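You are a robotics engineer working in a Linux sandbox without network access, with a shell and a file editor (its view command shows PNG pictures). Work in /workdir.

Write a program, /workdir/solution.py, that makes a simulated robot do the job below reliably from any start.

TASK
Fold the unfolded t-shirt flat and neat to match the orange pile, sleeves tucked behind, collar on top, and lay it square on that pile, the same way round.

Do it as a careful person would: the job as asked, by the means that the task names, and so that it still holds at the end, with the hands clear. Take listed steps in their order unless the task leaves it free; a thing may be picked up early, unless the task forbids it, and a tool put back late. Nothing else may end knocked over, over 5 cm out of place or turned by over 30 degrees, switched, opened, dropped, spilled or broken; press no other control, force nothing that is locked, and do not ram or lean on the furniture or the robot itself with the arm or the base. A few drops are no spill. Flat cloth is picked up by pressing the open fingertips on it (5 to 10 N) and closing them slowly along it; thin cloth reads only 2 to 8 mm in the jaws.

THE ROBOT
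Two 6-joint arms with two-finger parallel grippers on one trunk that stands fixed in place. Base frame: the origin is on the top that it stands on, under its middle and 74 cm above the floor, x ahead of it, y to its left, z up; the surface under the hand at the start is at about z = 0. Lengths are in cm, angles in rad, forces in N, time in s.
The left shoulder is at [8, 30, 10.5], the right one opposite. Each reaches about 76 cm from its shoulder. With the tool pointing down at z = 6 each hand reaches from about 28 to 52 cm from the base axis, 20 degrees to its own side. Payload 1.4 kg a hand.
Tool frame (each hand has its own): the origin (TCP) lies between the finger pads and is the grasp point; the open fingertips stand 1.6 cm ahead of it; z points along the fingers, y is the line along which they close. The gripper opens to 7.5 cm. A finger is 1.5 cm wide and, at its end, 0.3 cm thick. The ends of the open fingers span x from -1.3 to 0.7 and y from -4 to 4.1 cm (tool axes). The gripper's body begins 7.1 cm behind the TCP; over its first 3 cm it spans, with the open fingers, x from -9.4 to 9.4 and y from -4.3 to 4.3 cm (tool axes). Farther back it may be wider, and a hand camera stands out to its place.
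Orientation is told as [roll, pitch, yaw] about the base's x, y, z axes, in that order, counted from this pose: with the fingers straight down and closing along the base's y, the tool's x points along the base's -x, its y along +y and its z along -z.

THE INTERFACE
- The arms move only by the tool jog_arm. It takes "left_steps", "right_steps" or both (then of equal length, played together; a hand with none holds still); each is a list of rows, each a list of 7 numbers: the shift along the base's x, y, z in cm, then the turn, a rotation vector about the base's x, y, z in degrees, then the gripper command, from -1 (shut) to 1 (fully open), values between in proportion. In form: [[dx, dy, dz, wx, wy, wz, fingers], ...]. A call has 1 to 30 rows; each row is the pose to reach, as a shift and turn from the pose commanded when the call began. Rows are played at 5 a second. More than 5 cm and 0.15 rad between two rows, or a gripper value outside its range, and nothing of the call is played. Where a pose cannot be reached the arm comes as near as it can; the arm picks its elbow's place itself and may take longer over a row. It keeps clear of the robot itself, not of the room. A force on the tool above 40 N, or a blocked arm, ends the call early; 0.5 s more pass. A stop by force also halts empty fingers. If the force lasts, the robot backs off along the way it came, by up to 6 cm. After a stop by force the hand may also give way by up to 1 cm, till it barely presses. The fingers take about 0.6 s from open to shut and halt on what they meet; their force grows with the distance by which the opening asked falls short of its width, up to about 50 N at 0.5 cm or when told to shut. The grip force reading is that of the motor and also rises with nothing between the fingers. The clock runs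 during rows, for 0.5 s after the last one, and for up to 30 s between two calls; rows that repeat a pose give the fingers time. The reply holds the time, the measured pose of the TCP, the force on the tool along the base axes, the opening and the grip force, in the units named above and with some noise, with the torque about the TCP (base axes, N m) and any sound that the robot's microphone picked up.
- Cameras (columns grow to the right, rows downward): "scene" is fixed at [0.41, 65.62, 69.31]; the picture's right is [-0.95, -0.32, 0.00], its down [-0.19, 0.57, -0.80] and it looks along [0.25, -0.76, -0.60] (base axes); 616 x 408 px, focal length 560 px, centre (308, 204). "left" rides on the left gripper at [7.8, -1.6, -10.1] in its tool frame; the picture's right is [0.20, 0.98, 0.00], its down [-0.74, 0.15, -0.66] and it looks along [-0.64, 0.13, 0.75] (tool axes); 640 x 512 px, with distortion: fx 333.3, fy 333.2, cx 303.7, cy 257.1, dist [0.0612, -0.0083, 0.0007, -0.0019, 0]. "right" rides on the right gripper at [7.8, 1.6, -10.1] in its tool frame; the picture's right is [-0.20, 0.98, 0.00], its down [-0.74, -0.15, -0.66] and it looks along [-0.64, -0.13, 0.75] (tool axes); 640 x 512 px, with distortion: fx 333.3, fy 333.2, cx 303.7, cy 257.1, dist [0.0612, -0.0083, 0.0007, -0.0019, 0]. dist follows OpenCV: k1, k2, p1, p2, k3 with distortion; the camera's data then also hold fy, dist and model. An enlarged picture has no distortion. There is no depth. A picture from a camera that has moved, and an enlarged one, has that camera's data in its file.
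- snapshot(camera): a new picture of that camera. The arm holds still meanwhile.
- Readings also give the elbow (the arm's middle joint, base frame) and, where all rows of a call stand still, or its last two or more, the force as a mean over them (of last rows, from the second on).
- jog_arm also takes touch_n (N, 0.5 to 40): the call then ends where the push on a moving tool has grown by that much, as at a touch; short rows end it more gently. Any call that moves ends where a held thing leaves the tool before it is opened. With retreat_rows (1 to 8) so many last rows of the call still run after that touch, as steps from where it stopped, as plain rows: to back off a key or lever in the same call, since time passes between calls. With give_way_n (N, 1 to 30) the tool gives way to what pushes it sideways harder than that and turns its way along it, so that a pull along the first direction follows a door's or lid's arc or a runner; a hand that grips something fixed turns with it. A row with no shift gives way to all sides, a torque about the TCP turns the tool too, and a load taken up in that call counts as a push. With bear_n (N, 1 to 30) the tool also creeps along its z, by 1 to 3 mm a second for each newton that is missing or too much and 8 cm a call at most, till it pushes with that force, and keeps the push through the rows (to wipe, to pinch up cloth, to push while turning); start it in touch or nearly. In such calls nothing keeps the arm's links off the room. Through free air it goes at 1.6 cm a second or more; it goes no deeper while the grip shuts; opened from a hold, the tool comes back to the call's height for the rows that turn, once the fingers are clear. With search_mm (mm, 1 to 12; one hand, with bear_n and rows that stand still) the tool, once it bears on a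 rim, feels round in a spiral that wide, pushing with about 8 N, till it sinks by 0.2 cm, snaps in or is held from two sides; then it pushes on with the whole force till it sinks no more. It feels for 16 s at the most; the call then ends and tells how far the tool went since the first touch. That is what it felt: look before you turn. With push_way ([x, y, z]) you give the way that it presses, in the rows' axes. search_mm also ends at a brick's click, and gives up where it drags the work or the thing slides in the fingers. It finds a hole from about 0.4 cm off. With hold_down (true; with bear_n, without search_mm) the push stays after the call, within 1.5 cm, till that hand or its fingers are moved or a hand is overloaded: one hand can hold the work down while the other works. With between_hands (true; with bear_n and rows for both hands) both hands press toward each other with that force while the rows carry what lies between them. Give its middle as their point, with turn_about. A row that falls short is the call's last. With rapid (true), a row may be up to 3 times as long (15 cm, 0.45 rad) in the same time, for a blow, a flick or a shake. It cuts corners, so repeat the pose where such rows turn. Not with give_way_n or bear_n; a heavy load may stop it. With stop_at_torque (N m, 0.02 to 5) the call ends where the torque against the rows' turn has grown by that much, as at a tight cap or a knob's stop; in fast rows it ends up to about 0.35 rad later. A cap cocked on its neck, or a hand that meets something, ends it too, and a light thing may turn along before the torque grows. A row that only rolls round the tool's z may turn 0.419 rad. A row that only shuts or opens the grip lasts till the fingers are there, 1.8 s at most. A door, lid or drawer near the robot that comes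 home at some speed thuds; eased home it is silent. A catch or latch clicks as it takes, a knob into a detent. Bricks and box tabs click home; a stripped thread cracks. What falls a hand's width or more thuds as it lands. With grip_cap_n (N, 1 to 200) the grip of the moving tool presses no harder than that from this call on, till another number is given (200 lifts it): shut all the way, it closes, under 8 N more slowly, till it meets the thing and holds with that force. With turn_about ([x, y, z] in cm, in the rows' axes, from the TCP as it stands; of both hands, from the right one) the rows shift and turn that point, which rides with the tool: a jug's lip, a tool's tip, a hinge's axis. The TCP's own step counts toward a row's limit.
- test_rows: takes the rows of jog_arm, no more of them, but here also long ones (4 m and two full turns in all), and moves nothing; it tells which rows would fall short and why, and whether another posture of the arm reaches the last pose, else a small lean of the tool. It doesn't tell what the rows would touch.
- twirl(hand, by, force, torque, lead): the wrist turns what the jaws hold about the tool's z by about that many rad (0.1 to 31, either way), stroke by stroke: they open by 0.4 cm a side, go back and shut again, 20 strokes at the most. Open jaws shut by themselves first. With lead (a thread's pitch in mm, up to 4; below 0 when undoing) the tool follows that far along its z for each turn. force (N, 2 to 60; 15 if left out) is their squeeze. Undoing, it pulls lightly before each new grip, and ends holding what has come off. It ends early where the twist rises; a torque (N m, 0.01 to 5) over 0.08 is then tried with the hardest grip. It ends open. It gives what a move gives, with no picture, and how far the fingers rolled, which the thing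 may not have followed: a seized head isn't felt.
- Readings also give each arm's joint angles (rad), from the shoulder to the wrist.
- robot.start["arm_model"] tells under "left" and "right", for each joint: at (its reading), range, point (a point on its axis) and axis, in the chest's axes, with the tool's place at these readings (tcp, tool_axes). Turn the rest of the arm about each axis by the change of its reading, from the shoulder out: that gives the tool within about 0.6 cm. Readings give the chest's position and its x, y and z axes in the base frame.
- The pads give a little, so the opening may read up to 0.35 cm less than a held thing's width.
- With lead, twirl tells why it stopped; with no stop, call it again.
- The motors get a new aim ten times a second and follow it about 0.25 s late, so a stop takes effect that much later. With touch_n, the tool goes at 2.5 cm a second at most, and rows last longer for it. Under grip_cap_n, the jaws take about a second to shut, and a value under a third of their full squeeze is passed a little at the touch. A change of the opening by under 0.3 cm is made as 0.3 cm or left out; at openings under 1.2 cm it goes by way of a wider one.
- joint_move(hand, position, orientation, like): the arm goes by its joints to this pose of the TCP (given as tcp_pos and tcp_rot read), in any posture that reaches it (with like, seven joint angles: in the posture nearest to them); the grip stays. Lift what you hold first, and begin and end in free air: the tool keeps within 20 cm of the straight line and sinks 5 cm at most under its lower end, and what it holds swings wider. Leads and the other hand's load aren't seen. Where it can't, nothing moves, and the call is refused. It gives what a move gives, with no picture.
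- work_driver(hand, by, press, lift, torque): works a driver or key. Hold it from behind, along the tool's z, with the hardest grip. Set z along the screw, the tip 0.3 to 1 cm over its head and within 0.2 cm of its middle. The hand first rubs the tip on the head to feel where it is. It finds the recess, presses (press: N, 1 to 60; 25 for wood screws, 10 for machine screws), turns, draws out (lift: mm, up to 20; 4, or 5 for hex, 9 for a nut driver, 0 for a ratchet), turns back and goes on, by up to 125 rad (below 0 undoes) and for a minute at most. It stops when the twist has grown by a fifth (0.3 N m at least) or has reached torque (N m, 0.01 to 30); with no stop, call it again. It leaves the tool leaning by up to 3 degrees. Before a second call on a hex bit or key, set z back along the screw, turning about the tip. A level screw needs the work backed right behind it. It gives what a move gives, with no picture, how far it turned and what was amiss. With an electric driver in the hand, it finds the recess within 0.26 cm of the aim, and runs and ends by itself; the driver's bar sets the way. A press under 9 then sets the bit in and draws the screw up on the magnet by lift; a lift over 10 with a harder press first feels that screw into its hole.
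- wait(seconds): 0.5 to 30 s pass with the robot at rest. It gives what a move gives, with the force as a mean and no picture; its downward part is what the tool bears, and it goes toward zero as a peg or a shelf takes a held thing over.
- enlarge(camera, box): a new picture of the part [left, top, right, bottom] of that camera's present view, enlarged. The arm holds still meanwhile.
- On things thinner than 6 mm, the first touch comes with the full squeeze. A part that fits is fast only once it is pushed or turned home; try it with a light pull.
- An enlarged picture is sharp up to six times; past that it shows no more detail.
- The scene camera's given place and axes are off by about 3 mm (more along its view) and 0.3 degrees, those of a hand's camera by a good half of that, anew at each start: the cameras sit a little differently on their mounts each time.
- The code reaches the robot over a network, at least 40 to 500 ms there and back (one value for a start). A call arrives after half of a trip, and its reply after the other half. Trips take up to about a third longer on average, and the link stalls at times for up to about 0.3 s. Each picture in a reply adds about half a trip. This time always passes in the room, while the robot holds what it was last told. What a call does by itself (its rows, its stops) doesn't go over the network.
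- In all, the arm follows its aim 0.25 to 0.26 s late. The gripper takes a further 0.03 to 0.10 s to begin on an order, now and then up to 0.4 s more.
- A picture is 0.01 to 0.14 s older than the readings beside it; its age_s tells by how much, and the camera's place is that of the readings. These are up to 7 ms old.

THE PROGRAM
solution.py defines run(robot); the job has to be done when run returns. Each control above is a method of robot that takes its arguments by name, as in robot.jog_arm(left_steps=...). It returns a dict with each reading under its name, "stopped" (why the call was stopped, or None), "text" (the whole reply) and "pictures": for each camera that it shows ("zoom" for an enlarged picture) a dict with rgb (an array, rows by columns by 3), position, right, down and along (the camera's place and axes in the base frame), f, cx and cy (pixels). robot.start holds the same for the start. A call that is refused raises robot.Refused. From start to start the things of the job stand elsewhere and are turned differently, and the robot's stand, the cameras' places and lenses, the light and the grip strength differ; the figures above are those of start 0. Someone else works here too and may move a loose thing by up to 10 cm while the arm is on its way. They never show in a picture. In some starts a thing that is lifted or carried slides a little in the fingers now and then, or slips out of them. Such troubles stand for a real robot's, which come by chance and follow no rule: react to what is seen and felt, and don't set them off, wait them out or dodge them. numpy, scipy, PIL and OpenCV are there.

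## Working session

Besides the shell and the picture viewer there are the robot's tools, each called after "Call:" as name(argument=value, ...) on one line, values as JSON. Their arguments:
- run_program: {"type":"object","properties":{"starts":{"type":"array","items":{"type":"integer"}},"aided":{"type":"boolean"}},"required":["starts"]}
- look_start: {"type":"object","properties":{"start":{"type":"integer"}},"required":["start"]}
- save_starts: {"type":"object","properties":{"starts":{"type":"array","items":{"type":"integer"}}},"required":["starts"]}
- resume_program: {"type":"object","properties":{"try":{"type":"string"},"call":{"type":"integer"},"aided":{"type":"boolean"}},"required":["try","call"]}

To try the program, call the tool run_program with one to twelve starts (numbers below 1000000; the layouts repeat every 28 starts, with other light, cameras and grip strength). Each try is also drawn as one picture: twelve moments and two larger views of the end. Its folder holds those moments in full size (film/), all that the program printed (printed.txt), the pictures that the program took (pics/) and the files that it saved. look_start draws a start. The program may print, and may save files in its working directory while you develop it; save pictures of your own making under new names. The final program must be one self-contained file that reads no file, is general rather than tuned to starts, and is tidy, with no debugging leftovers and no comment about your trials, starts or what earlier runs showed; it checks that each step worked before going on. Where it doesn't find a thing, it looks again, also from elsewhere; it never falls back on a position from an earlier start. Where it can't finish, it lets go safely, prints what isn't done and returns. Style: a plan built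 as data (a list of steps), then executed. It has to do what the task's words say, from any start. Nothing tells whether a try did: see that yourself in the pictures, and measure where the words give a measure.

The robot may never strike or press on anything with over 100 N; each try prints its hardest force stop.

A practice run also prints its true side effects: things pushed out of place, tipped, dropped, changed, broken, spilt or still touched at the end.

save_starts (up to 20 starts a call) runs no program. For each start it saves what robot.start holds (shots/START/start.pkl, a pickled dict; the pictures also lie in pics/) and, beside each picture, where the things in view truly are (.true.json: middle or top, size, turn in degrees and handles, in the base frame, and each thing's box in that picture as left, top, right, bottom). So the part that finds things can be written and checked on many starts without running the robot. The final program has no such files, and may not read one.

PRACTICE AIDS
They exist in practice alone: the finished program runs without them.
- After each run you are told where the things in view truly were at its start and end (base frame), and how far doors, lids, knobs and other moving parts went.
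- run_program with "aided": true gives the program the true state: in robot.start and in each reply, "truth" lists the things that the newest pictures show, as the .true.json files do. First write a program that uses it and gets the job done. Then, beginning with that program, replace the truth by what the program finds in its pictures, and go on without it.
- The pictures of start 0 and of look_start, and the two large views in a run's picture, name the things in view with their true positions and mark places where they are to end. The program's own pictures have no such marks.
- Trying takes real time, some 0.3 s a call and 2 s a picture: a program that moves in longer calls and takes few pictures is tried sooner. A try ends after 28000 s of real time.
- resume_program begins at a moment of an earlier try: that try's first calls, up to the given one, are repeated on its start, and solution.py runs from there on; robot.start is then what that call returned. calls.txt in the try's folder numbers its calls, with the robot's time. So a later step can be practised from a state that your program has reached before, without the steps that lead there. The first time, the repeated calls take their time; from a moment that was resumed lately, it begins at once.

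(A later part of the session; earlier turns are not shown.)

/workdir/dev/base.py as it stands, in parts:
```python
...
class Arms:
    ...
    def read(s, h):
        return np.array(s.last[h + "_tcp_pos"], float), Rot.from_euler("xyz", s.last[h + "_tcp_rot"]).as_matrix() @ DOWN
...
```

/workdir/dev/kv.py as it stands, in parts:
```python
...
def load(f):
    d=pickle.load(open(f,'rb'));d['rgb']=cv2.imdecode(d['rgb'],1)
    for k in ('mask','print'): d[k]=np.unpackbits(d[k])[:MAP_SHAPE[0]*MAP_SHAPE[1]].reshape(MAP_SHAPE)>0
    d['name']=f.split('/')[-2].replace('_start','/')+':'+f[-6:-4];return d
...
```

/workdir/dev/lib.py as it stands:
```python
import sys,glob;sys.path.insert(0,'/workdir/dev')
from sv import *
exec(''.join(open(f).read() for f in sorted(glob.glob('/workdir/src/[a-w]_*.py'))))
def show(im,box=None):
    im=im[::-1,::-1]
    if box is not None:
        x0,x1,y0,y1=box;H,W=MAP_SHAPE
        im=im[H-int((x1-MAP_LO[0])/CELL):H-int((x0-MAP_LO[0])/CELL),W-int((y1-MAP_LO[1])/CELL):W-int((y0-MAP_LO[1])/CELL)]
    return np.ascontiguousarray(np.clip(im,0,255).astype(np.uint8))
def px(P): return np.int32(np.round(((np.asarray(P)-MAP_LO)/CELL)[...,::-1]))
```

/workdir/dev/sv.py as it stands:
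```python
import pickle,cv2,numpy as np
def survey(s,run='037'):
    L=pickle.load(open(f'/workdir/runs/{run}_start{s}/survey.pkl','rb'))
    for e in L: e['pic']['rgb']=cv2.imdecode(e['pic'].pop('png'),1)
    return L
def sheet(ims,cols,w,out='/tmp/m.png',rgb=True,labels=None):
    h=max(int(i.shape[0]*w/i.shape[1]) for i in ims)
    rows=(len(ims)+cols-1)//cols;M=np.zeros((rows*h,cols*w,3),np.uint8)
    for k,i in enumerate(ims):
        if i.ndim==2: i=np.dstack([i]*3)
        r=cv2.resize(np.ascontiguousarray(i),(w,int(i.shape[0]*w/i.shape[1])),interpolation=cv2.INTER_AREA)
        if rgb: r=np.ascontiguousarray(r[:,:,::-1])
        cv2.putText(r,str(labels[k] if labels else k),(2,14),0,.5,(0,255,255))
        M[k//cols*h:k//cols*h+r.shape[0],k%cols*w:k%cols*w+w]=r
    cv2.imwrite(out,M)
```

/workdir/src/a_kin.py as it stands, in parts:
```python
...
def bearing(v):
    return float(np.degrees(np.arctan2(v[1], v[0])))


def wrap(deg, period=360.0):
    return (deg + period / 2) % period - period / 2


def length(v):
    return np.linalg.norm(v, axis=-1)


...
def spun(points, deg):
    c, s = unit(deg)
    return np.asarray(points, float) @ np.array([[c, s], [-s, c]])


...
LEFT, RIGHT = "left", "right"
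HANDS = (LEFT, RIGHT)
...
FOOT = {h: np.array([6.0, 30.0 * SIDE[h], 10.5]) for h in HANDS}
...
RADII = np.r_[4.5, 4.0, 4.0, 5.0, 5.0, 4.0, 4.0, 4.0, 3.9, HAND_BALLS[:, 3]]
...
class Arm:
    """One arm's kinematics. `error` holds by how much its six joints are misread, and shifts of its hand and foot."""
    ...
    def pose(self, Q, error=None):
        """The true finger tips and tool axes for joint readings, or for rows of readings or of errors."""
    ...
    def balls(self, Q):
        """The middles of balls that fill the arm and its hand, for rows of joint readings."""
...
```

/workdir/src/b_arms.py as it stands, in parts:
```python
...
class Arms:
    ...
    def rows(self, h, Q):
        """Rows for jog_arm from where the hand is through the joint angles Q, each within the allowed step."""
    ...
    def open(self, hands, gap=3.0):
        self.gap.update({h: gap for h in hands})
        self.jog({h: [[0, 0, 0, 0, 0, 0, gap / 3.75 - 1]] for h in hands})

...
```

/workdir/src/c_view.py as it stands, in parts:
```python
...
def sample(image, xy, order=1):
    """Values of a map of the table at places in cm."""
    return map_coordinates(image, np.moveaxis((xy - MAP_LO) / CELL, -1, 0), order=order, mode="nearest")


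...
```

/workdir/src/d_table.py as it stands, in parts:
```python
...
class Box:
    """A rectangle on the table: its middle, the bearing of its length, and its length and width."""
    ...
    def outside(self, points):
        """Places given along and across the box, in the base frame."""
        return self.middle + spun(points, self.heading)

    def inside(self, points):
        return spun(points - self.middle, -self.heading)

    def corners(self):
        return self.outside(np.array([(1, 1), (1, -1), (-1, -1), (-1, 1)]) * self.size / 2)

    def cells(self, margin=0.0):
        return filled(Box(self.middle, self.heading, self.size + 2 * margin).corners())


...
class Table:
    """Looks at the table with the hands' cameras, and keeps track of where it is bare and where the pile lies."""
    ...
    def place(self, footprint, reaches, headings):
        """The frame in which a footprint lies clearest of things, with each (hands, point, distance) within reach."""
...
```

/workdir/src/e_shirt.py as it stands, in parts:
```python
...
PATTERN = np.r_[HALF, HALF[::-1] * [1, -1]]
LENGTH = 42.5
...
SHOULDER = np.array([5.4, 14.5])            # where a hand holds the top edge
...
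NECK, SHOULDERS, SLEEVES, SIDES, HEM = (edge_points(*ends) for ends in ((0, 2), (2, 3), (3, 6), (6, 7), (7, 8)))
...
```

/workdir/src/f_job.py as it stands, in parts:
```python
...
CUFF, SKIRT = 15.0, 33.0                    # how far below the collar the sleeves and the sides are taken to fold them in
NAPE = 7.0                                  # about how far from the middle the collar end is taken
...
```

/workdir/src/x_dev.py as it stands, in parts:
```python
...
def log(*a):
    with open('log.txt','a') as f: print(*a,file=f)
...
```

```bash
cd /workdir; ls runs | tail -50 | tr '\n' ' '; ls dev; nproc
```

```text
037_start9 038_start27 039_start27 040_start27 041_start0 041_start1 041_start10 041_start16 041_start2 041_start24 041_start27 041_start3 041_start5 041_start7 041_start8 041_start9 042_start2 042_start27 042_start8 043_start27 044_start0 044_start1 044_start10 044_start13 044_start17 044_start2 044_start27 044_start4 044_start5 044_start7 045_start10 046_start1 047_start10 048_start10 049_start10 050_start10 051_start10 052_start10 053_start31 053_start34 053_start36 053_start37 053_start39 053_start40 053_start42 053_start43 053_start44 053_start46 053_start47 053_start52 base.py
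calib1.py
calib2.py
calib3.py
calib4.py
fake.py
kp.py
kv.py
layouts.py
lib.py
state.py
states.py
sv.py
tv.py
view.py
2
```

```bash
cd /workdir; cat > /tmp/a1.py <<'E'
import sys,re,glob;sys.path.insert(0,'/workdir/dev')
from lib import *
for f in sorted(glob.glob('/workdir/runs/053_start*/log.txt')):
    L=open(f).read().split('\n');on=False;rows=[]
    for l in L:
        if l.startswith('STEP'): on='lay_flat' in l;rows=[]
        if not on: continue
        m=re.match(r't=(\S+) real \S+ (.) tip \[(.*?)\] err \[(.*?)\] q \[(.*?)\].*gap (\S+)',l)
        if m: rows.append((m[2],np.array(m[3].split(),float),np.array(m[5].split(),float),float(m[6])))
        if 'KEEP' in l:
            out=f.split('start')[1][:2]+':'+l.split()[1].ljust(3)
            P={}
            for h in 'lr':
                r=[x for x in rows if x[0]==h and 0.1<x[3]<1.0]
                if not r: continue
                arm=Arm(LEFT if h=='l' else RIGHT);P[h]=r
                for x in (r[0],r[-2],r[-1]):
                    R=arm.pose(x[2])[1];other=[y for y in rows if y[0]!=h and 0.1<y[3]<1]
                    k=[i for i,y in enumerate(r) if y is x][0];o=other[min(k,len(other)-1)][1]
                    d=(x[1]-o)*(1 if h=='l' else -1);hd=bearing(d)-90
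                    z=spun(R[:2,2],-hd)
                    out+=f' [{wrap(bearing(R[:,1])-hd,180):4.0f} f{np.degrees(np.arcsin(z[0])):3.0f} s{np.degrees(np.arcsin(z[1])):3.0f}]'
                out+=f' g{r[0][3]:.2f} |'
            out+=' w '+' '.join(f"{length(P['l'][k][1]-P['r'][k][1]):.1f}" for k in (0,-2,-1))
            print(out);rows=[]
E
python /tmp/a1.py
```

```text
31:5   [  -3 f  3 s 16] [ -57 f 78 s  0] [   2 f-16 s 18] g0.33 | [  18 f-10 s 38] [ -44 f 57 s 31] [  30 f-29 s 17] g0.23 | w 28.2 29.0 28.7
31:15  [   2 f -3 s  1] [  -3 f 73 s -3] [   2 f-16 s -2] g0.23 | [  10 f  3 s  8] [   0 f 74 s 15] [  13 f-15 s  5] g0.35 | w 29.5 28.4 28.6
31:26  [  -4 f -2 s -5] [  19 f 71 s -9] [  -5 f-14 s -8] g0.28 | [  24 f  9 s-19] [  86 f 69 s 17] [  16 f-15 s -2] g0.25 | w 29.6 28.2 28.4
34:6   [  -4 f  4 s  2] [  -4 f 73 s -1] [  -4 f -8 s  0] g0.30 | [ -18 f 12 s 29] [ -66 f 63 s 27] [ -17 f  7 s 22] g0.25 | w 28.1 29.0 28.7
34:10  [   3 f  5 s -3] [   4 f 69 s  4] [   3 f -8 s -1] g0.27 | [   4 f -1 s  3] [   7 f 70 s 19] [   3 f 12 s  6] g0.29 | w 28.6 28.4 28.4
34:19  [  -6 f  3 s -9] [  15 f 72 s -6] [  -8 f -8 s -5] g0.23 | [  24 f  5 s-16] [ -71 f 64 s 26] [  33 f 29 s  3] g0.42 | w 29.0 28.5 28.3
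34:20  [  -4 f  4 s  1] [  -9 f 72 s -1] [  -2 f -8 s  1] g0.25 | [  -1 f  1 s  8] [  30 f 69 s 19] [  -1 f  6 s  8] g0.55 | w 28.9 28.7 28.1
36:15  [ -17 f 10 s 51] [ -62 f 64 s 19] [  -1 f -9 s 51] g0.28 | [  34 f-24 s 34] [ -44 f 48 s 42] [  46 f-43 s 23] g0.19 | w 29.6 29.3 28.2
36:16  [ -10 f  1 s  2] [ -24 f 73 s  0] [ -11 f-13 s  1] g0.32 | [  -6 f  1 s  7] [  20 f 70 s 15] [ -16 f-14 s 17] g0.48 | w 29.2 28.5 28.4
37:7   [  -1 f  2 s 15] [ -36 f 69 s  7] [   4 f-14 s 13] g0.17 | [  14 f -9 s 34] [ -35 f 51 s 34] [  18 f-13 s 26] g0.23 | w 28.2 28.6 28.8
37:8   [   5 f  1 s  6] [ -10 f 67 s  9] [   7 f-13 s  3] g0.49 | [   3 f -0 s  7] [ -49 f 82 s  8] [   4 f  1 s  8] g0.46 | w 29.2 28.6 28.4
37:12  [ -10 f -0 s -9] [  15 f 72 s -7] [  -9 f -6 s -9] g0.23 | [   4 f  3 s -1] [  16 f 79 s 10] [   4 f -2 s  9] g0.26 | w 28.2 28.4 28.7
39:5   [  -1 f  3 s 32] [ -57 f 71 s 11] [   9 f-18 s 31] g0.42 | [  21 f-13 s 37] [ -53 f 57 s 33] [  34 f-30 s 25] g0.21 | w 28.8 29.4 28.3
40:9   [  -2 f  5 s 25] [ -49 f 71 s  9] [   8 f-15 s 21] g0.26 | [  12 f-10 s 41] [ -54 f 57 s 32] [  15 f-15 s 18] g0.26 | w 27.9 29.6 28.6
42:15  [  -2 f  3 s -8] [  19 f 72 s -3] [  -2 f -8 s -6] g0.27 | [  11 f  1 s -3] [ -82 f 69 s 21] [  13 f 13 s  1] g0.29 | w 29.0 28.8 28.6
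43:9   [   1 f  3 s  1] [   5 f 68 s  0] [   1 f-10 s -0] g0.26 | [   0 f  4 s 22] [ -41 f 70 s 11] [   6 f-10 s 17] g0.22 | w 28.6 28.8 28.3
43:22  [ -10 f  3 s 12] [ -31 f 70 s -6] [  -7 f-10 s 12] g0.54 | [ -65 f-32 s-13] [   6 f  3 s 83] [ -74 f-40 s  1] g0.16 | w 29.5 28.6 28.8
44:5   [  -9 f -1 s 14] [ -57 f 79 s -1] [  -6 f-14 s 25] g0.34 | [ -45 f-23 s-20] [ -24 f 24 s 66] [ -70 f-37 s 18] g0.20 | w 29.5 28.5 29.4
44:11  [   2 f  2 s  7] [  -4 f 74 s  4] [   4 f-16 s  4] g0.38 | [   1 f  1 s -0] [   5 f 78 s  9] [   2 f -6 s -2] g0.32 | w 29.3 28.3 28.7
46:9   [ -17 f -2 s-13] [  33 f 69 s-17] [ -19 f-10 s-10] g0.28 | [   3 f  3 s -1] [   5 f 62 s  7] [   4 f  1 s -0] g0.28 | w 28.3 28.9 28.3
47:20  [  -1 f  1 s  2] [   4 f 74 s  6] [  -3 f-14 s  0] g0.20 | [   1 f  0 s 16] [ -90 f 67 s 22] [  -4 f-29 s 19] g0.31 | w 28.6 28.9 28.4
52:5   [   0 f  4 s  1] [  -4 f 68 s -2] [   2 f-11 s -2] g0.47 | [   8 f -2 s 22] [ -39 f 66 s 19] [  17 f-21 s 17] g0.28 | w 28.4 29.1 28.1
52:21  [   1 f -0 s -2] [  -1 f 65 s -2] [   1 f-11 s -3] g0.25 | [ -24 f 13 s 24] [ -81 f 86 s  1] [ -21 f  8 s 23] g0.40 | w 29.1 28.6 28.5
52:22  [   4 f  4 s -3] [   7 f 66 s  1] [   5 f-10 s -5] g0.30 | [   5 f -1 s -1] [  26 f 75 s  8] [   6 f -7 s -3] g0.47 | w 28.9 28.7 28.4
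```

```bash
cd /workdir; cat > /tmp/a2.py <<'E'
import sys,re,glob;sys.path.insert(0,'/workdir/dev')
from lib import *
for r in sorted(glob.glob('/workdir/runs/%s_start*'%sys.argv[1])):
    last={};out=r[-7:]
    for f in sorted(glob.glob(r+'/view*.pkl')):
        d=pickle.load(open(f,'rb'))
        for n,t in d['truth'].items():
            if n=='orange t-shirt': continue
            p=np.array((t.get('middle') or t.get('top'))[:2]+[t.get('turn',t.get('turn_deg',0))],float)
            if n not in last:
                if 'laundry' in n: out+=f' {n} {p}'
            elif np.abs(p-last[n]).max()>0.45: out+=f"\n      {f[-6:-4]} {d['tag']} {n}: {(p-last[n]).round(1)}"
            last[n]=p
    print(out)
print(d['truth'].keys(),[v for k,v in d['truth'].items() if 'laundry' in k])
E
python /tmp/a2.py 053; cat dev/lib.py | head -40
```

```text
import sys,glob;sys.path.insert(0,'/workdir/dev')
from sv import *
exec(''.join(open(f).read() for f in sorted(glob.glob('/workdir/src/[a-w]_*.py'))))
def show(im,box=None):
    im=im[::-1,::-1]
    if box is not None:
        x0,x1,y0,y1=box;H,W=MAP_SHAPE
        im=im[H-int((x1-MAP_LO[0])/CELL):H-int((x0-MAP_LO[0])/CELL),W-int((y1-MAP_LO[1])/CELL):W-int((y0-MAP_LO[1])/CELL)]
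    return np.ascontiguousarray(np.clip(im,0,255).astype(np.uint8))
def px(P): return np.int32(np.round(((np.asarray(P)-MAP_LO)/CELL)[...,::-1]))Traceback (most recent call last):
  File "/tmp/a2.py", line 9, in <module>
    p=np.array((t.get('middle') or t.get('top'))[:2]+[t.get('turn',t.get('turn_deg',0))],float)
               ~~~~~~~~~~~~~~~~~~~~~~~~~~~~~~~~~^^^^
TypeError: 'NoneType' object is not subscriptable
```

```bash
cd /workdir; python -c "
import pickle
d=pickle.load(open('runs/053_start36/view08.pkl','rb'))
for k,v in d['truth'].items(): print(k,str(v)[:330])
"
```

```text
orange t-shirt {'name': 'orange t-shirt', 'centre': [41.9, 26.4, 0.7], 'corners': [[22.7, 20.0, 1.5], [46.0, 1.8, 0.5], [58.0, 44.9, 1.6], [27.9, 45.4, 0.5]], 'top_z': 3.8, 'own_corners': [[24.7, 20.1, 0.4], [28.6, 44.0, 0.2], [55.1, 47.0, 1.1], [43.0, 1.3, 2.4]], 'lies_open': 0.63, 'neck': [40.4, 26.1, 0.6]}
red napkin {'name': 'red napkin', 'centre': [43.3, -31.1, 2.0], 'corners': [[35.8, -24.8, 1.0], [36.0, -38.1, 2.3], [51.3, -37.0, 0.7], [51.2, -24.7, 0.5]], 'top_z': 5.6, 'own_corners': [[35.5, -36.4, 2.3], [51.3, -37.0, 0.7], [51.2, -24.7, 0.5], [35.8, -24.8, 1.0]], 'lies_open': 0.24}
napkin tub {'name': 'napkin tub', 'centre': [43.3, -24.5, 3.0], 'size': [28.0, 16.6, 6.0], 'yaw': -90.0, 'tilt': 0, 'foot_top_z': [0.0, 6.0]}
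green napkin {'name': 'green napkin', 'centre': [43.4, -17.8, 2.0], 'corners': [[35.4, -12.8, 0.5], [36.3, -26.6, 0.6], [50.9, -25.8, 0.6], [51.2, -11.7, 2.5]], 'top_z': 5.3, 'own_corners': [[36.3, -26.6, 0.6], [50.9, -25.8, 0.6], [51.2, -12.2, 0.7], [35.4, -12.8, 0.5]], 'lies_open': 0.27}
laundry tub {'name': 'laundry tub', 'centre': [23.6, 5.2, 3.5], 'size': [28.0, 16.6, 7.0], 'yaw': -84.0, 'tilt': 0, 'foot_top_z': [0.0, 7.0]}
folded orange t-shirt {'name': 'folded orange t-shirt', 'centre': [18.2, 73.9, 3.1], 'size': [18.9, 22.9, 2.1], 'yaw': -88.0, 'tilt': 0, 'foot_top_z': [2.1, 4.2]}
```

```bash
cd /workdir; sed -i "s/p=np.array((t.get('middle').*/p=np.array(t['centre'][:2]+[t.get('yaw',0)],float)/; s/if n=='orange t-shirt': continue/if 'yaw' not in t: continue/; \$d" /tmp/a2.py; python /tmp/a2.py 053; cp /tmp/a2.py dev/moved.py
```

```text
start31 laundry tub [  19.2   -3.1 -110. ]
      10 draw_out laundry tub: [0.5 1.8 5. ]
      13 draw_out folded orange t-shirt: [-1.3 -0.8  3. ]
      14 spread folded orange t-shirt: [ 1.3  0.8 -3. ]
      20 draw_out folded orange t-shirt: [-1.3 -0.8  3. ]
      21 draw_out folded orange t-shirt: [ 1.3  0.8 -3. ]
      25 spread folded orange t-shirt: [-1.3 -0.8  3. ]
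start34 laundry tub [ 20.8  -3.4 -76. ]
      08 draw_out folded orange t-shirt: [-1.2 -0.7  3. ]
      12 draw_out folded orange t-shirt: [ 1.2  0.7 -3. ]
      20 lay_flat folded orange t-shirt: [-1.2 -0.7  3. ]
start36 laundry tub [ 19.7  -0.9 -81. ]
      07 draw_out folded orange t-shirt: [-1.  -0.5  3. ]
      08 spread laundry tub: [ 3.9  6.1 -3. ]
      10 draw_out folded orange t-shirt: [ 1.   0.5 -3. ]
      11 spread laundry tub: [ 1.2  0.1 -1. ]
      13 draw_out folded orange t-shirt: [-1.  -0.5  3. ]
      14 spread folded orange t-shirt: [ 1.   0.5 -3. ]
      15 lay_flat laundry tub: [ 0.1 -0.7 -9. ]
      16 lay_flat laundry tub: [ -6.4   8.7 -22. ]
      17 draw_out folded orange t-shirt: [-1.  -0.5  3. ]
      18 draw_out folded orange t-shirt: [ 1.   0.5 -3. ]
      19 draw_out folded orange t-shirt: [-1.  -0.5  3. ]
      23 spread folded orange t-shirt: [ 1.   0.5 -3. ]
start37 laundry tub [ 20.9 -12.5 -95. ]
      02 draw_out folded orange t-shirt: [-1.   0.1  3. ]
      03 draw_out folded orange t-shirt: [ 1.  -0.1 -3. ]
      04 draw_out folded orange t-shirt: [-1.   0.1  3. ]
      05 draw_out folded orange t-shirt: [ 1.  -0.1 -3. ]
      08 lay_flat folded orange t-shirt: [-1.   0.1  3. ]
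      09 draw_out folded orange t-shirt: [ 1.  -0.1 -3. ]
      11 spread folded orange t-shirt: [-1.   0.1  3. ]
      12 lay_flat folded orange t-shirt: [ 1.  -0.1 -3. ]
start39 laundry tub [ 19.   -4.7 -85. ]
start40 laundry tub [  20.5   -4.1 -103. ]
      03 draw_out folded orange t-shirt: [-1.  -0.4  2. ]
      04 draw_out folded orange t-shirt: [ 1.   0.4 -2. ]
      10 fold_hem folded orange t-shirt: [-1.  -0.4  2. ]
      15 square_up folded orange t-shirt: [ 1.   0.4 -2. ]
start42 laundry tub [ 20.4  -7.5 -78. ]
      14 spread folded orange t-shirt: [-1.  -0.3  3. ]
      20 check_pack laundry tub: [-0.1  0.   1. ]
      21 square_up folded orange t-shirt: [ 1.   0.3 -3. ]
start43 laundry tub [ 22.3 -26.7 -86. ]
      18 draw_out folded orange t-shirt: [-1.  -0.4  3. ]
      19 draw_out folded orange t-shirt: [ 1.   0.4 -3. ]
start44 laundry tub [ 23.3 -19.5 -84. ]
      10 spread folded orange t-shirt: [-1.  0.  3.]
      11 lay_flat folded orange t-shirt: [ 1.  0. -3.]
      15 fold_sleeve folded orange t-shirt: [-1.  0.  3.]
      16 check_pack folded orange t-shirt: [ 1.  0. -3.]
start46 laundry tub [ 22.4 -25.1 -82. ]
      05 spread folded orange t-shirt: [-1.  -0.3  3. ]
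      06 draw_out folded orange t-shirt: [ 1.   0.3 -3. ]
      13 fold_sleeve laundry tub: [-0.7 -2.   0. ]
      13 fold_sleeve folded orange t-shirt: [-1.  -0.3  3. ]
      14 check_pack folded orange t-shirt: [ 1.   0.3 -3. ]
      20 draw_out folded orange t-shirt: [-1.  -0.3  3. ]
      21 draw_out folded orange t-shirt: [ 1.   0.3 -3. ]
start47 laundry tub [ 21.7  -3.1 -98. ]
      06 draw_out laundry tub: [ 0.  -1.1  0. ]
start52 laundry tub [ 21.5 -25.2 -84. ]
      02 draw_out folded orange t-shirt: [-1.  -0.2  2. ]
      11 draw_out folded orange t-shirt: [ 1.   0.2 -2. ]
      12 draw_out folded orange t-shirt: [-1.  -0.2  2. ]
      13 draw_out folded orange t-shirt: [ 1.   0.2 -2. ]
```

```bash
cd /workdir; cat > /tmp/a3.py <<'E'
import sys,re,glob;sys.path.insert(0,'/workdir/dev')
from lib import *
I=[];N=[]
for r in sorted(glob.glob('/workdir/runs/053_start*')):
    st=pickle.load(open(r+'/state.pkl','rb'));C=st['clear'].astype(np.float32)
    T={}
    for f in sorted(glob.glob(r+'/view*.pkl'))[::-1]: T.update(pickle.load(open(f,'rb'))['truth'])
    im=np.dstack([np.where(C>0,120+np.clip(C,0,10)*12,50)]*3).astype(np.uint8).copy()
    out=r[-7:]
    for n,t in T.items():
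        if 'yaw' in t:
            b=Box(t['centre'][:2],t['yaw'],t['size'][:2]);cv2.polylines(im,[px(b.corners())],True,(255,0,0),2)
            out+=f' {n} {C[b.cells()].max():.1f}'
    tb=Table(None);tb.clearance=C
    fr=tb.place(np.concatenate([part[0].reshape(-1, 2)[::3] for part in (NECK, SLEEVES, SIDES, HEM)]),
                                 [([RIGHT], (3, -NAPE), 58), ([LEFT], (3, NAPE), 58), ([LEFT], SHOULDER, 58),
                                  ([RIGHT], (LENGTH, -SHOULDER[1]), 70), ([RIGHT], (30, -NAPE), 67),
                                  ([LEFT], (SKIRT, 15), 56), (HANDS, (SKIRT, -15), 56)], range(-35, 16, 5))
    cv2.polylines(im,[px(fr.outside(PATTERN))],True,(255,128,0),2)
    for h in HANDS: cv2.circle(im,tuple(px(FOOT[h][:2])),15,(0,0,255),-1)
    print(out,fr.middle,fr.heading,np.round(st['walls']))
    I.append(show(im,(-7,73,-55,90)));N.append(r[-7:])
sheet(I,4,490,labels=N)
E
python /tmp/a3.py
```

```text
start31 napkin tub -0.4 folded orange t-shirt 1.6 laundry tub 1.3 [25. 28.] -10 [ 73. -42.]
start34 napkin tub -0.4 laundry tub 1.7 folded orange t-shirt 2.4 [22. 30.] -10 [ 73. -42.]
start36 napkin tub 0.4 laundry tub 0.6 folded orange t-shirt 1.4 [25. 27.] -10 [ 72. -43.]
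start37 napkin tub 0.2 laundry tub 2.1 folded orange t-shirt 1.9 towel tub 1.0 [21. 31.] -25 [ 72. -52.]
start39 napkin tub -0.4 laundry tub 3.0 folded orange t-shirt 2.2 towel tub 0.9 [24. 28.] -10 [ 73. -42.]
start40 napkin tub -0.2 laundry tub 2.6 folded orange t-shirt 2.3 [25. 26.] -10 [ 69. -42.]
start42 napkin tub -0.4 laundry tub 3.6 folded orange t-shirt 2.1 [23. 28.] -10 [ 72. -42.]
start43 napkin tub -0.7 laundry tub 2.4 folded orange t-shirt 1.6 towel tub 0.8 [22. 16.] -10 [ 72. -59.]
start44 napkin tub -0.6 laundry tub 2.3 folded orange t-shirt 0.7 towel tub 1.5 [23. 22.] -35 [ 73. -60.]
start46 napkin tub -0.2 laundry tub 2.8 folded orange t-shirt 1.6 towel tub 1.0 [20. 18.] -35 [ 69. -59.]
start47 napkin tub 0.2 laundry tub 2.2 folded orange t-shirt 1.4 [25. 26.] -10 [ 70. -42.]
start52 napkin tub -0.9 laundry tub 2.5 folded orange t-shirt 2.1 towel tub 3.2 [22. 17.] -10 [ 73. -61.]
```

View /tmp/m.png

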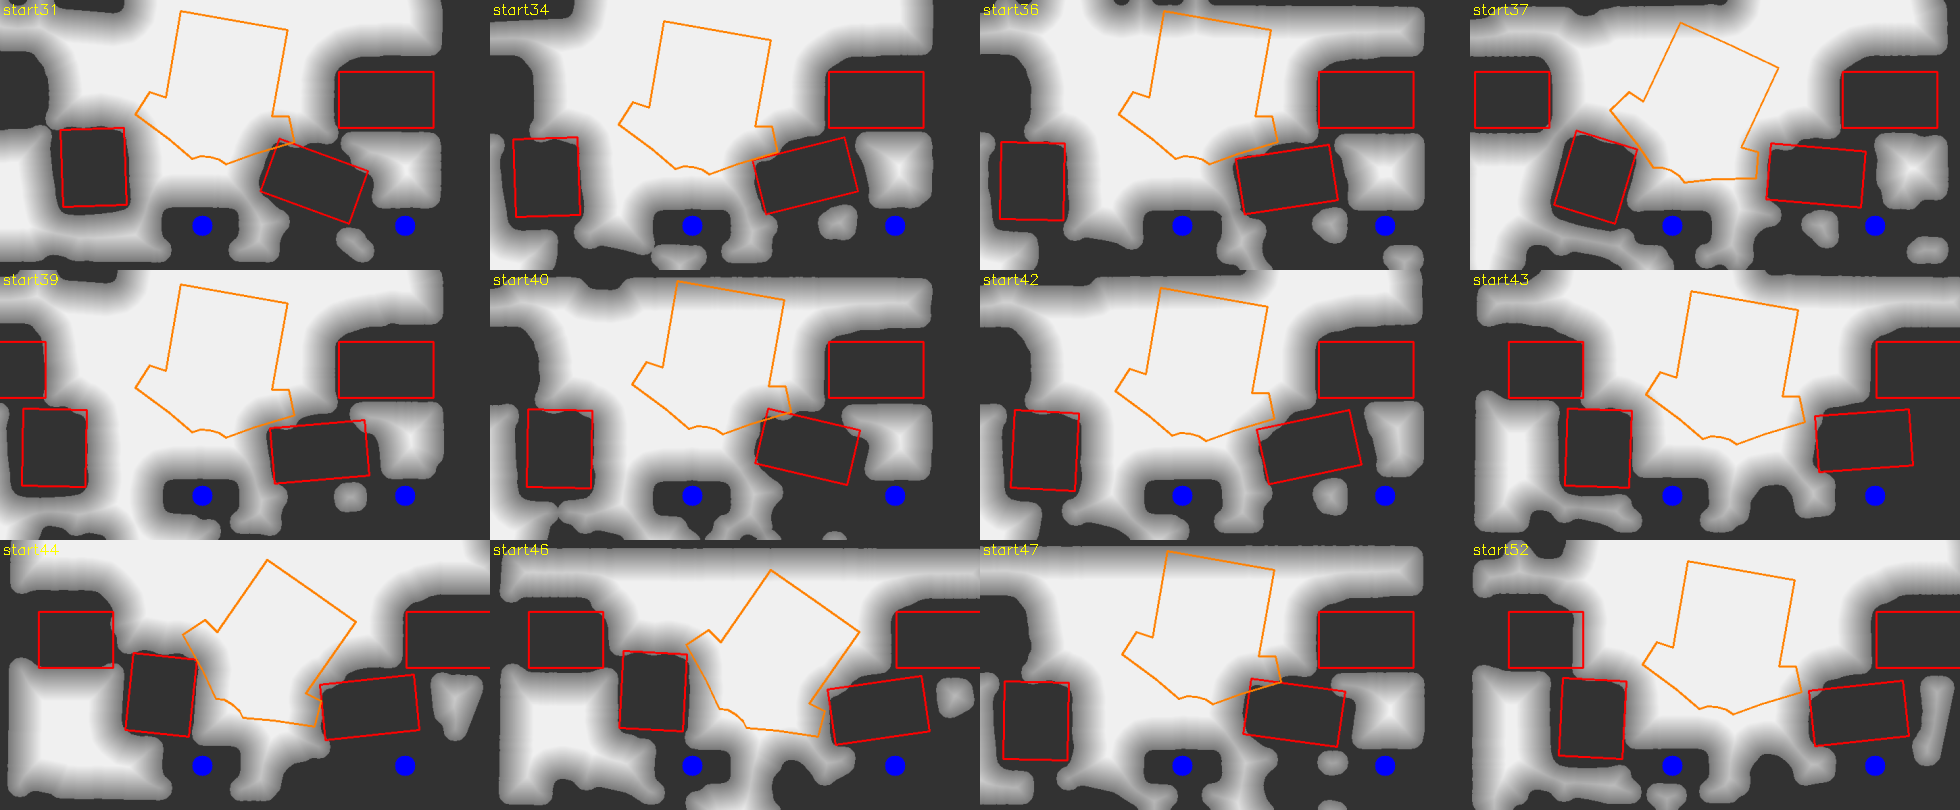

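```bash
cd /workdir; awk '/TROUBLE lay_flat Trouble..the pinch/{f=1} f{print} /KEEP 8 /{exit}' runs/053_start36/log.txt | grep -v "align" | sed -E 's/real [0-9]+\///; s/ +/ /g' | cut -c1-140; echo; grep -B16 "KEEP 13 " runs/053_start46/log.txt | grep -v "align" | sed -E 's/real [0-9]+\///; s/ +/ /g' | cut -c1-140; ls runs/053_start36 | head -8; sed -n 100,102p runs/053_start36/calls.txt | cut -c1-200
```

```text
TROUBLE lay_flat Trouble('the pinch caught nothing') line ['pinch']
t=304.5 2.4 l tip [52.5 40.8 1. ] err [ 0.2 -0.2 0.1] q [ 0.2 0.31 2.2 -0.25 -0.12 -0.97] F [-1.2, -2.0, 5.9] gap 0.24 60.1
t=305.5 1.0 l tip [53.2 41.6 1.9] err [0.6 0.8 0.9] q [ 0.21 0.31 2.19 -0.29 -0.11 -1. ] F [1.0, 1.5, 7.7] gap 4.0 0.2
t=307.2 1.7 l tip [50.7 40.9 8.2] err [-2.4 -0.7 -2.7] q [ 0.46 0.18 2.16 -0.09 -0.8 -1.11] F [-0.5, -2.1, -2.1] gap 4.04 0.2
t=308.0 0.8 r tip [20.9 37.7 1.4] err [0.1 0. 0. ] q [1.32 1.23 0.53 0.4 0.2 0.09] F [1.9, 6.1, 10.6] gap 3.96 0.1
t=309.5 1.5 r tip [20.7 37.4 9.1] err [-0.1 -0.2 -1.3] q [1.29 1.09 0.58 0.4 0.31 0.02] F [3.3, 10.7, 1.1] gap 3.96 0.0
t=314.5 5.0 r tip [ 32.2 -36.1 22. ] err [ 0.1 -0.1 0. ] q [-0.21 -0.03 1.38 1.48 0.05 0.17] F [-2.8, 1.7, -3.0] gap 3.96 0.1
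STEP draw_out () 314.5
t=320.9 6.4 l tip [33.9 36.3 33.2] err [ 0. 0.1 -0. ] q [ 0.53 -0.35 1.47 1.45 -0.31 1.96] F [1.1, 0.1, -0.8] gap 1.34 0.0
t=326.5 5.6 l tip [27.5 29.8 22.8] err [ 0. -0.1 0. ] q [-0.23 -0.3 1.63 1.45 0.24 -0.12] F [-1.5, 0.6, -3.3] gap 1.34 0.1
t=331.3 4.8 l tip [32.4 21.3 25.9] err [-0.1 -0. -0.1] q [-0.9 -0.28 1.78 1.45 0.72 -1.98] F [-0.6, 2.1, -1.1] gap 1.34 0.1
 KEEP 6 draw_out {'own_corners': [[20.8, 16.9, 1.1], [27.6, 45.2, 0.5], [54.0, 46.6, 0.8], [42.8, 1.8, 1.0]], 'neck': [40.1, 27.2, 0.7], 'li
 fit [39. 45.4] -101 [0.85 0.93] [0.51 0.68] [0.12 0.01] [0.83 0. ] [0.26 0. ] up False open True 1014
t=335.8 4.5 l tip [40.8 28.8 21.8] err [0. 0. 0.2] q [-0.27 0.28 1.13 1.49 0.37 -0.45] F [-3.5, 2.0, -3.2] gap 4.04 0.2
t=339.6 3.8 l tip [54.5 42.3 8.2] err [-0. 0.1 -0.1] q [0.26 0.9 0.63 1.44 0.17 1.18] F [-9.4, -2.6, -3.0] gap 4.04 0.0
t=341.1 1.5 l tip [54.6 42. 1.1] err [ 0.1 -0.2 -0.1] q [0.27 1.09 0.56 1.45 0.13 1.14] F [5.3, 1.2, 1.0] gap 4.04 0.0
t=343.9 2.8 l tip [54.2 41.7 0.6] err [-0.4 -0.2 -0.5] q [0.27 1.06 0.63 1.41 0.11 1.12] F [1.4, 0.6, 10.0] gap 0.34 45.7
t=349.3 5.4 l tip [41.3 4.3 52.7] err [ 0.3 0.2 -1.3] q [-0.53 0.12 0.68 1.06 -0.03 2. ] F [-0.7, 1.3, -2.7] gap 0.34 44.5
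t=354.4 5.1 l tip [41. 59.7 3.1] err [-0.1 -0.2 0.5] q [ 0.77 0.28 2.58 -0.83 0.05 1.57] F [-3.2, -2.7, 2.2] gap 0.34 45.0
t=355.8 1.4 l tip [41.1 59.9 3.4] err [0.1 0.2 0.3] q [ 0.77 0.28 2.58 -0.83 0.06 1.57] F [-0.6, -1.1, 0.1] gap 4.46 0.1
t=357.1 1.3 l tip [41.1 60.1 12. ] err [-0. 0.1 -0.4] q [ 0.78 -0.02 2.48 -0.49 0.06 1.58] F [0.6, 0.1, -3.0] gap 4.46 0.0
t=360.4 3.3 l tip [31.8 40.7 28.7] err [ 0. -0.1 0.1] q [ 0.82 -0.36 1.67 1.44 -0.49 1.98] F [-0.6, 0.2, -0.1] gap 1.26 0.0
t=366.0 5.6 l tip [27.3 33.4 22. ] err [ 0. -0.1 -0. ] q [ 0.08 -0.29 1.63 1.45 0.07 -0.14] F [-0.7, 0.5, -1.1] gap 1.26 0.1
t=370.6 4.6 l tip [35.1 27.9 27.5] err [-0.1 0.1 -0. ] q [-0.55 -0.24 1.61 1.45 0.54 -1.96] F [-0.1, 0.7, -0.5] gap 1.26 0.1
 KEEP 7 draw_out {'own_corners': [[33.1, 19.3, 0.7], [48.7, 32.6, 0.2], [38.4, 62.5, 0.5], [51.9, 18.5, 0.8]], 'neck': [37.7, 38.9, 2.0], 'l
 fit [55.6 28.4] -171 [0.88 0.86] [0.64 0.81] [0. 0.45] [0. 0.06] [0. 0.] up False open False 602
STEP spread () 370.6
t=376.6 6.0 l tip [39.5 63.1 8.3] err [-0. 0.1 0.1] q [ 0.75 0.9 0.63 1.45 0.01 -0.31] F [-7.0, -6.4, -3.0] gap 3.96 0.0
t=380.9 4.3 r tip [53.1 19.8 8.4] err [ 0.1 -0. 0.1] q [ 0.82 1.11 0.5 0.53 0.02 -0.06] F [-7.8, -7.8, -2.2] gap 3.96 0.1
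t=382.5 1.6 l tip [39.6 62.8 1.2] err [-0. -0.1 -0.1] q [ 0.75 1. 0.74 1.34 0.01 -0.3 ] F [-1.2, 0.4, 0.6] gap 3.96 0.0
t=382.5 1.6 r tip [52.8 20.1 1.2] err [-0.1 0.2 0.1] q [ 0.83 1.2 0.55 0.46 0.02 -0.07] F [5.7, 6.8, 2.4] gap 3.96 0.0
t=389.9 7.4 l tip [39.7 62.4 0.7] err [ 0.1 -0.4 -0.5] q [ 0.74 0.99 0.77 1.32 -0.01 -0.3 ] F [0.0, -1.7, 7.5] gap 0.34 24.3
t=389.9 7.4 r tip [53.3 21.1 0.8] err [ 0.5 0.8 -0.4] q [ 0.83 1.19 0.63 0.33 0.02 -0.08] F [3.4, 4.1, 12.0] gap 0.31 25.3
t=395.9 6.0 l tip [26.6 51.6 31.3] err [-0.2 0.1 -0.7] q [ 0.62 -0.19 1.28 1.45 0.06 -1.3 ] F [0.1, -0.5, 0.3] gap 0.32 24.0
t=395.9 6.0 r tip [14.8 7.1 30. ] err [-0.5 -0.7 -2.1] q [ 1.44 0.1 1.06 1.2 -0.2 -0.22] F [0.8, 3.1, 2.3] gap 0.3 24.5
t=400.9 5.0 l tip [55.9 44.1 2.5] err [0.1 0.3 0. ] q [ 0.21 1.03 0.62 1.28 -0.01 -0.93] F [8.2, 2.0, 0.8] gap 0.31 23.0
t=400.9 5.0 r tip [44.8 3.2 4.6] err [0.6 2.6 2.3] q [ 0.84 0.42 1.78 0.18 -0.54 -1.2 ] F [0.5, -4.5, 17.7] gap 0.3 24.9
t=402.0 1.1 l tip [55.9 44. 2.7] err [ 0.1 -0. 0.1] q [ 0.21 1.03 0.61 1.29 -0.01 -0.92] F [3.5, 0.5, 0.6] gap 4.01 0.1
t=402.0 1.1 r tip [45.3 2.7 4.6] err [ 0.4 -0.4 0.1] q [ 0.84 0.43 1.78 0.18 -0.58 -1.21] F [0.8, -3.9, 13.8] gap 4.0 0.1
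t=403.3 1.3 l tip [56. 44.1 11.5] err [ 0. 0. -0.1] q [ 0.22 0.86 0.59 1.32 -0.03 -0.88] F [-0.6, 0.5, -2.8] gap 4.01 0.0
t=403.3 1.3 r tip [44.1 0.1 11.2] err [-1.1 -2.4 -2.6] q [ 0.85 0.31 1.64 0.49 -0.65 -1.12] F [-0.9, -3.1, -2.9] gap 4.0 0.1
t=406.2 2.9 r tip [ 31.9 -36.2 22.1] err [-0. -0.2 0.1] q [-0.22 -0.02 1.37 1.5 0.06 0.18] F [-3.3, 2.3, -4.0] gap 4.0 0.0
t=412.5 6.3 l tip [33.4 31.5 27.6] err [0. 0.1 0.1] q [ 0.54 -0.35 1.74 1.46 -0.6 1.96] F [0.4, -1.3, 0.0] gap 1.31 0.0
t=416.7 4.2 l tip [30.5 22.9 27.6] err [-0.1 -0.1 0. ] q [ 0.09 -0.26 1.52 1.45 -0.35 0.81] F [-0.4, 1.1, 0.4] gap 1.31 0.1
 KEEP 8 spread {'own_corners': [[24.7, 20.1, 0.4], [28.6, 44.0, 0.2], [55.1, 47.0, 1.1], [43.0, 1.3, 2.4]], 'neck': [40.4, 26.1, 0.6], 'lies

 spans [[-13.9, -17.7, -18.4, -13.2, -6.5, -5.2, -4.6], [7.1, 7.6, 8.0, 9.2, 9.4, 9.8, 10.1]]
STEP fold_sleeve (-1, True) 497.1
t=501.5 4.4 l tip [22.2 -5.4 8.2] err [ 0. 0. -0.] q [-1.09 0.52 1.25 1.26 0.03 0.63] F [-2.5, 5.8, -2.9] gap 2.96 0.1
t=502.9 1.4 l tip [22.2 -5.2 1.7] err [-0.1 0.3 0.5] q [-1.09 0.6 1.38 1.11 0.02 0.62] F [-0.9, 3.7, 10.2] gap 2.96 0.0
t=510.9 8.0 l tip [22.2 -5.3 0.8] err [ 0. -0.2 -1. ] q [-1.09 0.62 1.4 1.08 0.02 0.62] F [0.6, -1.6, 8.1] gap 0.0 45.0
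t=512.7 1.8 l tip [22.2 -5.3 0.9] err [0.1 0. 0.1] q [-1.09 0.62 1.4 1.08 0.02 0.62] F [1.6, -0.3, 0.2] gap 3.0 0.0
t=514.0 1.3 l tip [22.3 -5.5 3.7] err [-0. -0. -0.5] q [-1.09 0.58 1.34 1.15 0.02 0.63] F [0.9, -2.3, 0.5] gap 3.8 0.1
t=515.2 1.2 l tip [22.2 -5.4 1.4] err [ 0. -0. 0.2] q [-1.09 0.61 1.38 1.1 0.02 0.63] F [1.4, 0.8, 1.5] gap 3.8 0.0
t=522.4 7.2 l tip [22.1 -5.4 0.3] err [-0.1 0.1 -1. ] q [-1.09 0.62 1.41 1.06 0.02 0.62] F [-0.2, -2.2, 8.6] gap 0.24 20.8
t=526.1 3.7 l tip [31.6 12.8 2.3] err [ 0. 0.1 -0.5] q [-0.24 0.44 1.78 1.04 -0.66 -0.23] F [1.0, 0.3, 0.9] gap 0.24 20.1
t=527.1 1.0 l tip [31.6 12.8 2.4] err [-0. -0.1 0. ] q [-0.24 0.44 1.78 1.04 -0.67 -0.23] F [0.0, -1.0, 1.9] gap 3.56 0.1
t=528.4 1.3 l tip [33.1 15.3 10.3] err [ 0.1 -0.2 -0.1] q [-0.16 0.37 1.56 1.35 -0.66 -0.3 ] F [-1.5, 0.4, -1.9] gap 3.56 0.0
t=532.6 4.2 l tip [39.5 13.5 35.5] err [-0. 0.1 0. ] q [-0.16 0.07 0.99 1.46 -0.38 1.75] F [1.8, -0.2, 1.5] gap 1.24 0.1
t=535.2 2.6 l tip [24.6 4.5 40.3] err [-0. 0.1 0.1] q [-0.65 -0.18 1.08 1.45 -0.28 1.91] F [-1.3, -0.3, -2.0] gap 1.24 0.1
 KEEP 13 fold_sleeve {'own_corners': [[56.1, -4.6, 2.1], [53.3, -4.6, 1.6], [31.6, 13.6, 2.1], [29.8, 6.7, 2.2]], 'neck': [20.9, 17.8, 0.2],
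calls.txt
film
film.png
log.txt
pics
printed.txt
solution.py
state.pkl
100 298.2 s jog_arm
101 300.9 s jog_arm
102 302.1 s jog_arm
```

```bash
cd /workdir; cat > /tmp/a4.py <<'E'
import sys,re,glob;sys.path.insert(0,'/workdir/dev')
from lib import *
np.set_printoptions(suppress=True,linewidth=200)
def chk(run,h,q,tubs):
    st=pickle.load(open(f'/workdir/runs/{run}/state.pkl','rb'));a=Arm(h);a.error=st['err'][h];C=st['clear'].astype(np.float32)
    B=a.balls(np.array(q))[0];print(run,h,a.pose(np.array(q))[0].round(1),np.degrees(a.error[:6]).round(1))
    for i,(b,r) in enumerate(zip(B,RADII)):
        d=[np.hypot(length(np.maximum(np.abs(t.inside(b[:2]))-t.size/2,0)),max(0,b[2]-7))-r for t in tubs]
        if i>4: print('  ',i,b.round(1),r,'table',round(b[2]-r,1),'tubs',np.round(d,1),'map',round(float(np.hypot(max(0,sample(C,b[None,:2])[0]),max(0,b[2]-7))-r),1))
chk('053_start36',RIGHT,[0.84,0.42,1.78,0.18,-0.54,-1.2],[Box((23.6,5.2),-84,(28,16.6)),Box((43.3,-24.5),-90,(28,16.6))])
chk('053_start31',RIGHT,[0.75,0.55,1.53,0.81,0.56,-1.84],[Box((19.7,-1.3),-105,(28,16.6)),Box((19.2,-3.1),-110,(28,16.6))])
E
python /tmp/a4.py; python - <<'E'
import pickle
print(pickle.load(open('/workdir/runs/053_start36/view07.pkl','rb'))['truth']['laundry tub'])
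print(pickle.load(open('/workdir/runs/053_start36/view11.pkl','rb'))['truth']['napkin tub'])
E
```

```text
053_start36 right [45.   3.2  4.8] [-0.   0.2  0.9  2.1 -1.4  1.7]
   5 [ 21.4 -12.9  34.4] 4.0 table 30.4 tubs [23.7 26.6] map 23.4
   6 [25.7 -8.  29.5] 4.0 table 25.5 tubs [18.5 20.4] map 18.5
   7 [30.1 -3.2 24.5] 4.0 table 20.5 tubs [13.5 15.6] map 13.5
   8 [36.3  3.8 22.8] 3.9 table 18.9 tubs [12.4 17.4] map 13.3
   9 [33.6 -0.1 19.2] 3.6 table 15.6 tubs [ 8.7 12.5] map 9.1
   10 [37.2  0.2 16.2] 3.4 table 12.8 tubs [ 6.9 10.7] map 8.1
   11 [41.  -3.8 14.3] 2.6 table 11.7 tubs [8.3 7.3] map 6.7
   12 [42.9  1.2 16.9] 2.6 table 14.3 tubs [11.8 12.7] map 12.2
   13 [38.2 -0.9 10.6] 2.6 table 8.0 tubs [4.  7.7] map 6.0
   14 [40.1  4.2 13.2] 2.6 table 10.6 tubs [ 7.5 13.4] map 9.7
   15 [33.7  5.4 10.4] 1.6 table 8.8 tubs [ 2.3 14.7] map 4.1
   16 [31.4  8.6  8.1] 2.1 table 6.0 tubs [-1.  17.3] map 2.7
   17 [40.6  0.8  8.6] 1.9 table 6.7 tubs [6.4 9.5] map 8.6
   18 [41.6  3.7 10.1] 1.9 table 8.2 tubs [ 8.1 12.6] map 10.5
053_start31 right [31.5 10.5  6.4] [ 0.  -0.5  1.4  1.2 -0.7 -6.3]
   5 [ 24.8 -12.5  34.2] 4.0 table 30.2 tubs [23.2 23.2] map 23.2
   6 [30.  -7.7 30.1] 4.0 table 26.1 tubs [19.4 19.4] map 19.1
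   7 [35.1 -2.8 26. ] 4.0 table 22.0 tubs [16.3 16.1] map 15.6
   8 [40.6  2.2 20.1] 3.9 table 16.2 tubs [13.2 12.5] map 13.1
   9 [37.1 -2.  19.1] 3.6 table 15.5 tubs [11.3 11. ] map 10.3
   10 [36.1  0.4 15.2] 3.4 table 11.8 tubs [7.4 7. ] map 6.8
   11 [33.6 -1.2 10.1] 2.6 table 7.5 tubs [3.3 2.9] map 1.9
   12 [39.   1.3 10.2] 2.6 table 7.6 tubs [7.6 6.8] map 7.2
   13 [31.6  3.1 12.9] 2.6 table 10.3 tubs [3.6 3.4] map 3.8
   14 [37.   5.6 13. ] 2.6 table 10.4 tubs [6.3 5.5] map 6.3
   15 [33.6  7.7 18.7] 1.6 table 17.1 tubs [10.5 10.3] map 10.5
   16 [32.8 11.5 21.3] 2.1 table 19.2 tubs [12.4 12.9] map 12.7
   17 [31.8  5.9 10.7] 1.9 table 8.8 tubs [2.1 1.8] map 2.0
   18 [34.9  7.3 10.7] 1.9 table 8.8 tubs [3.6 2.9] map 3.7
{'name': 'laundry tub', 'centre': [19.7, -0.9, 3.5], 'size': [28.0, 16.6, 7.0], 'yaw': -81.0, 'tilt': 0, 'foot_top_z': [0.0, 7.0]}
{'name': 'napkin tub', 'centre': [43.3, -24.5, 3.0], 'size': [28.0, 16.6, 6.0], 'yaw': -90.0, 'tilt': 0, 'foot_top_z': [0.0, 6.0]}
```

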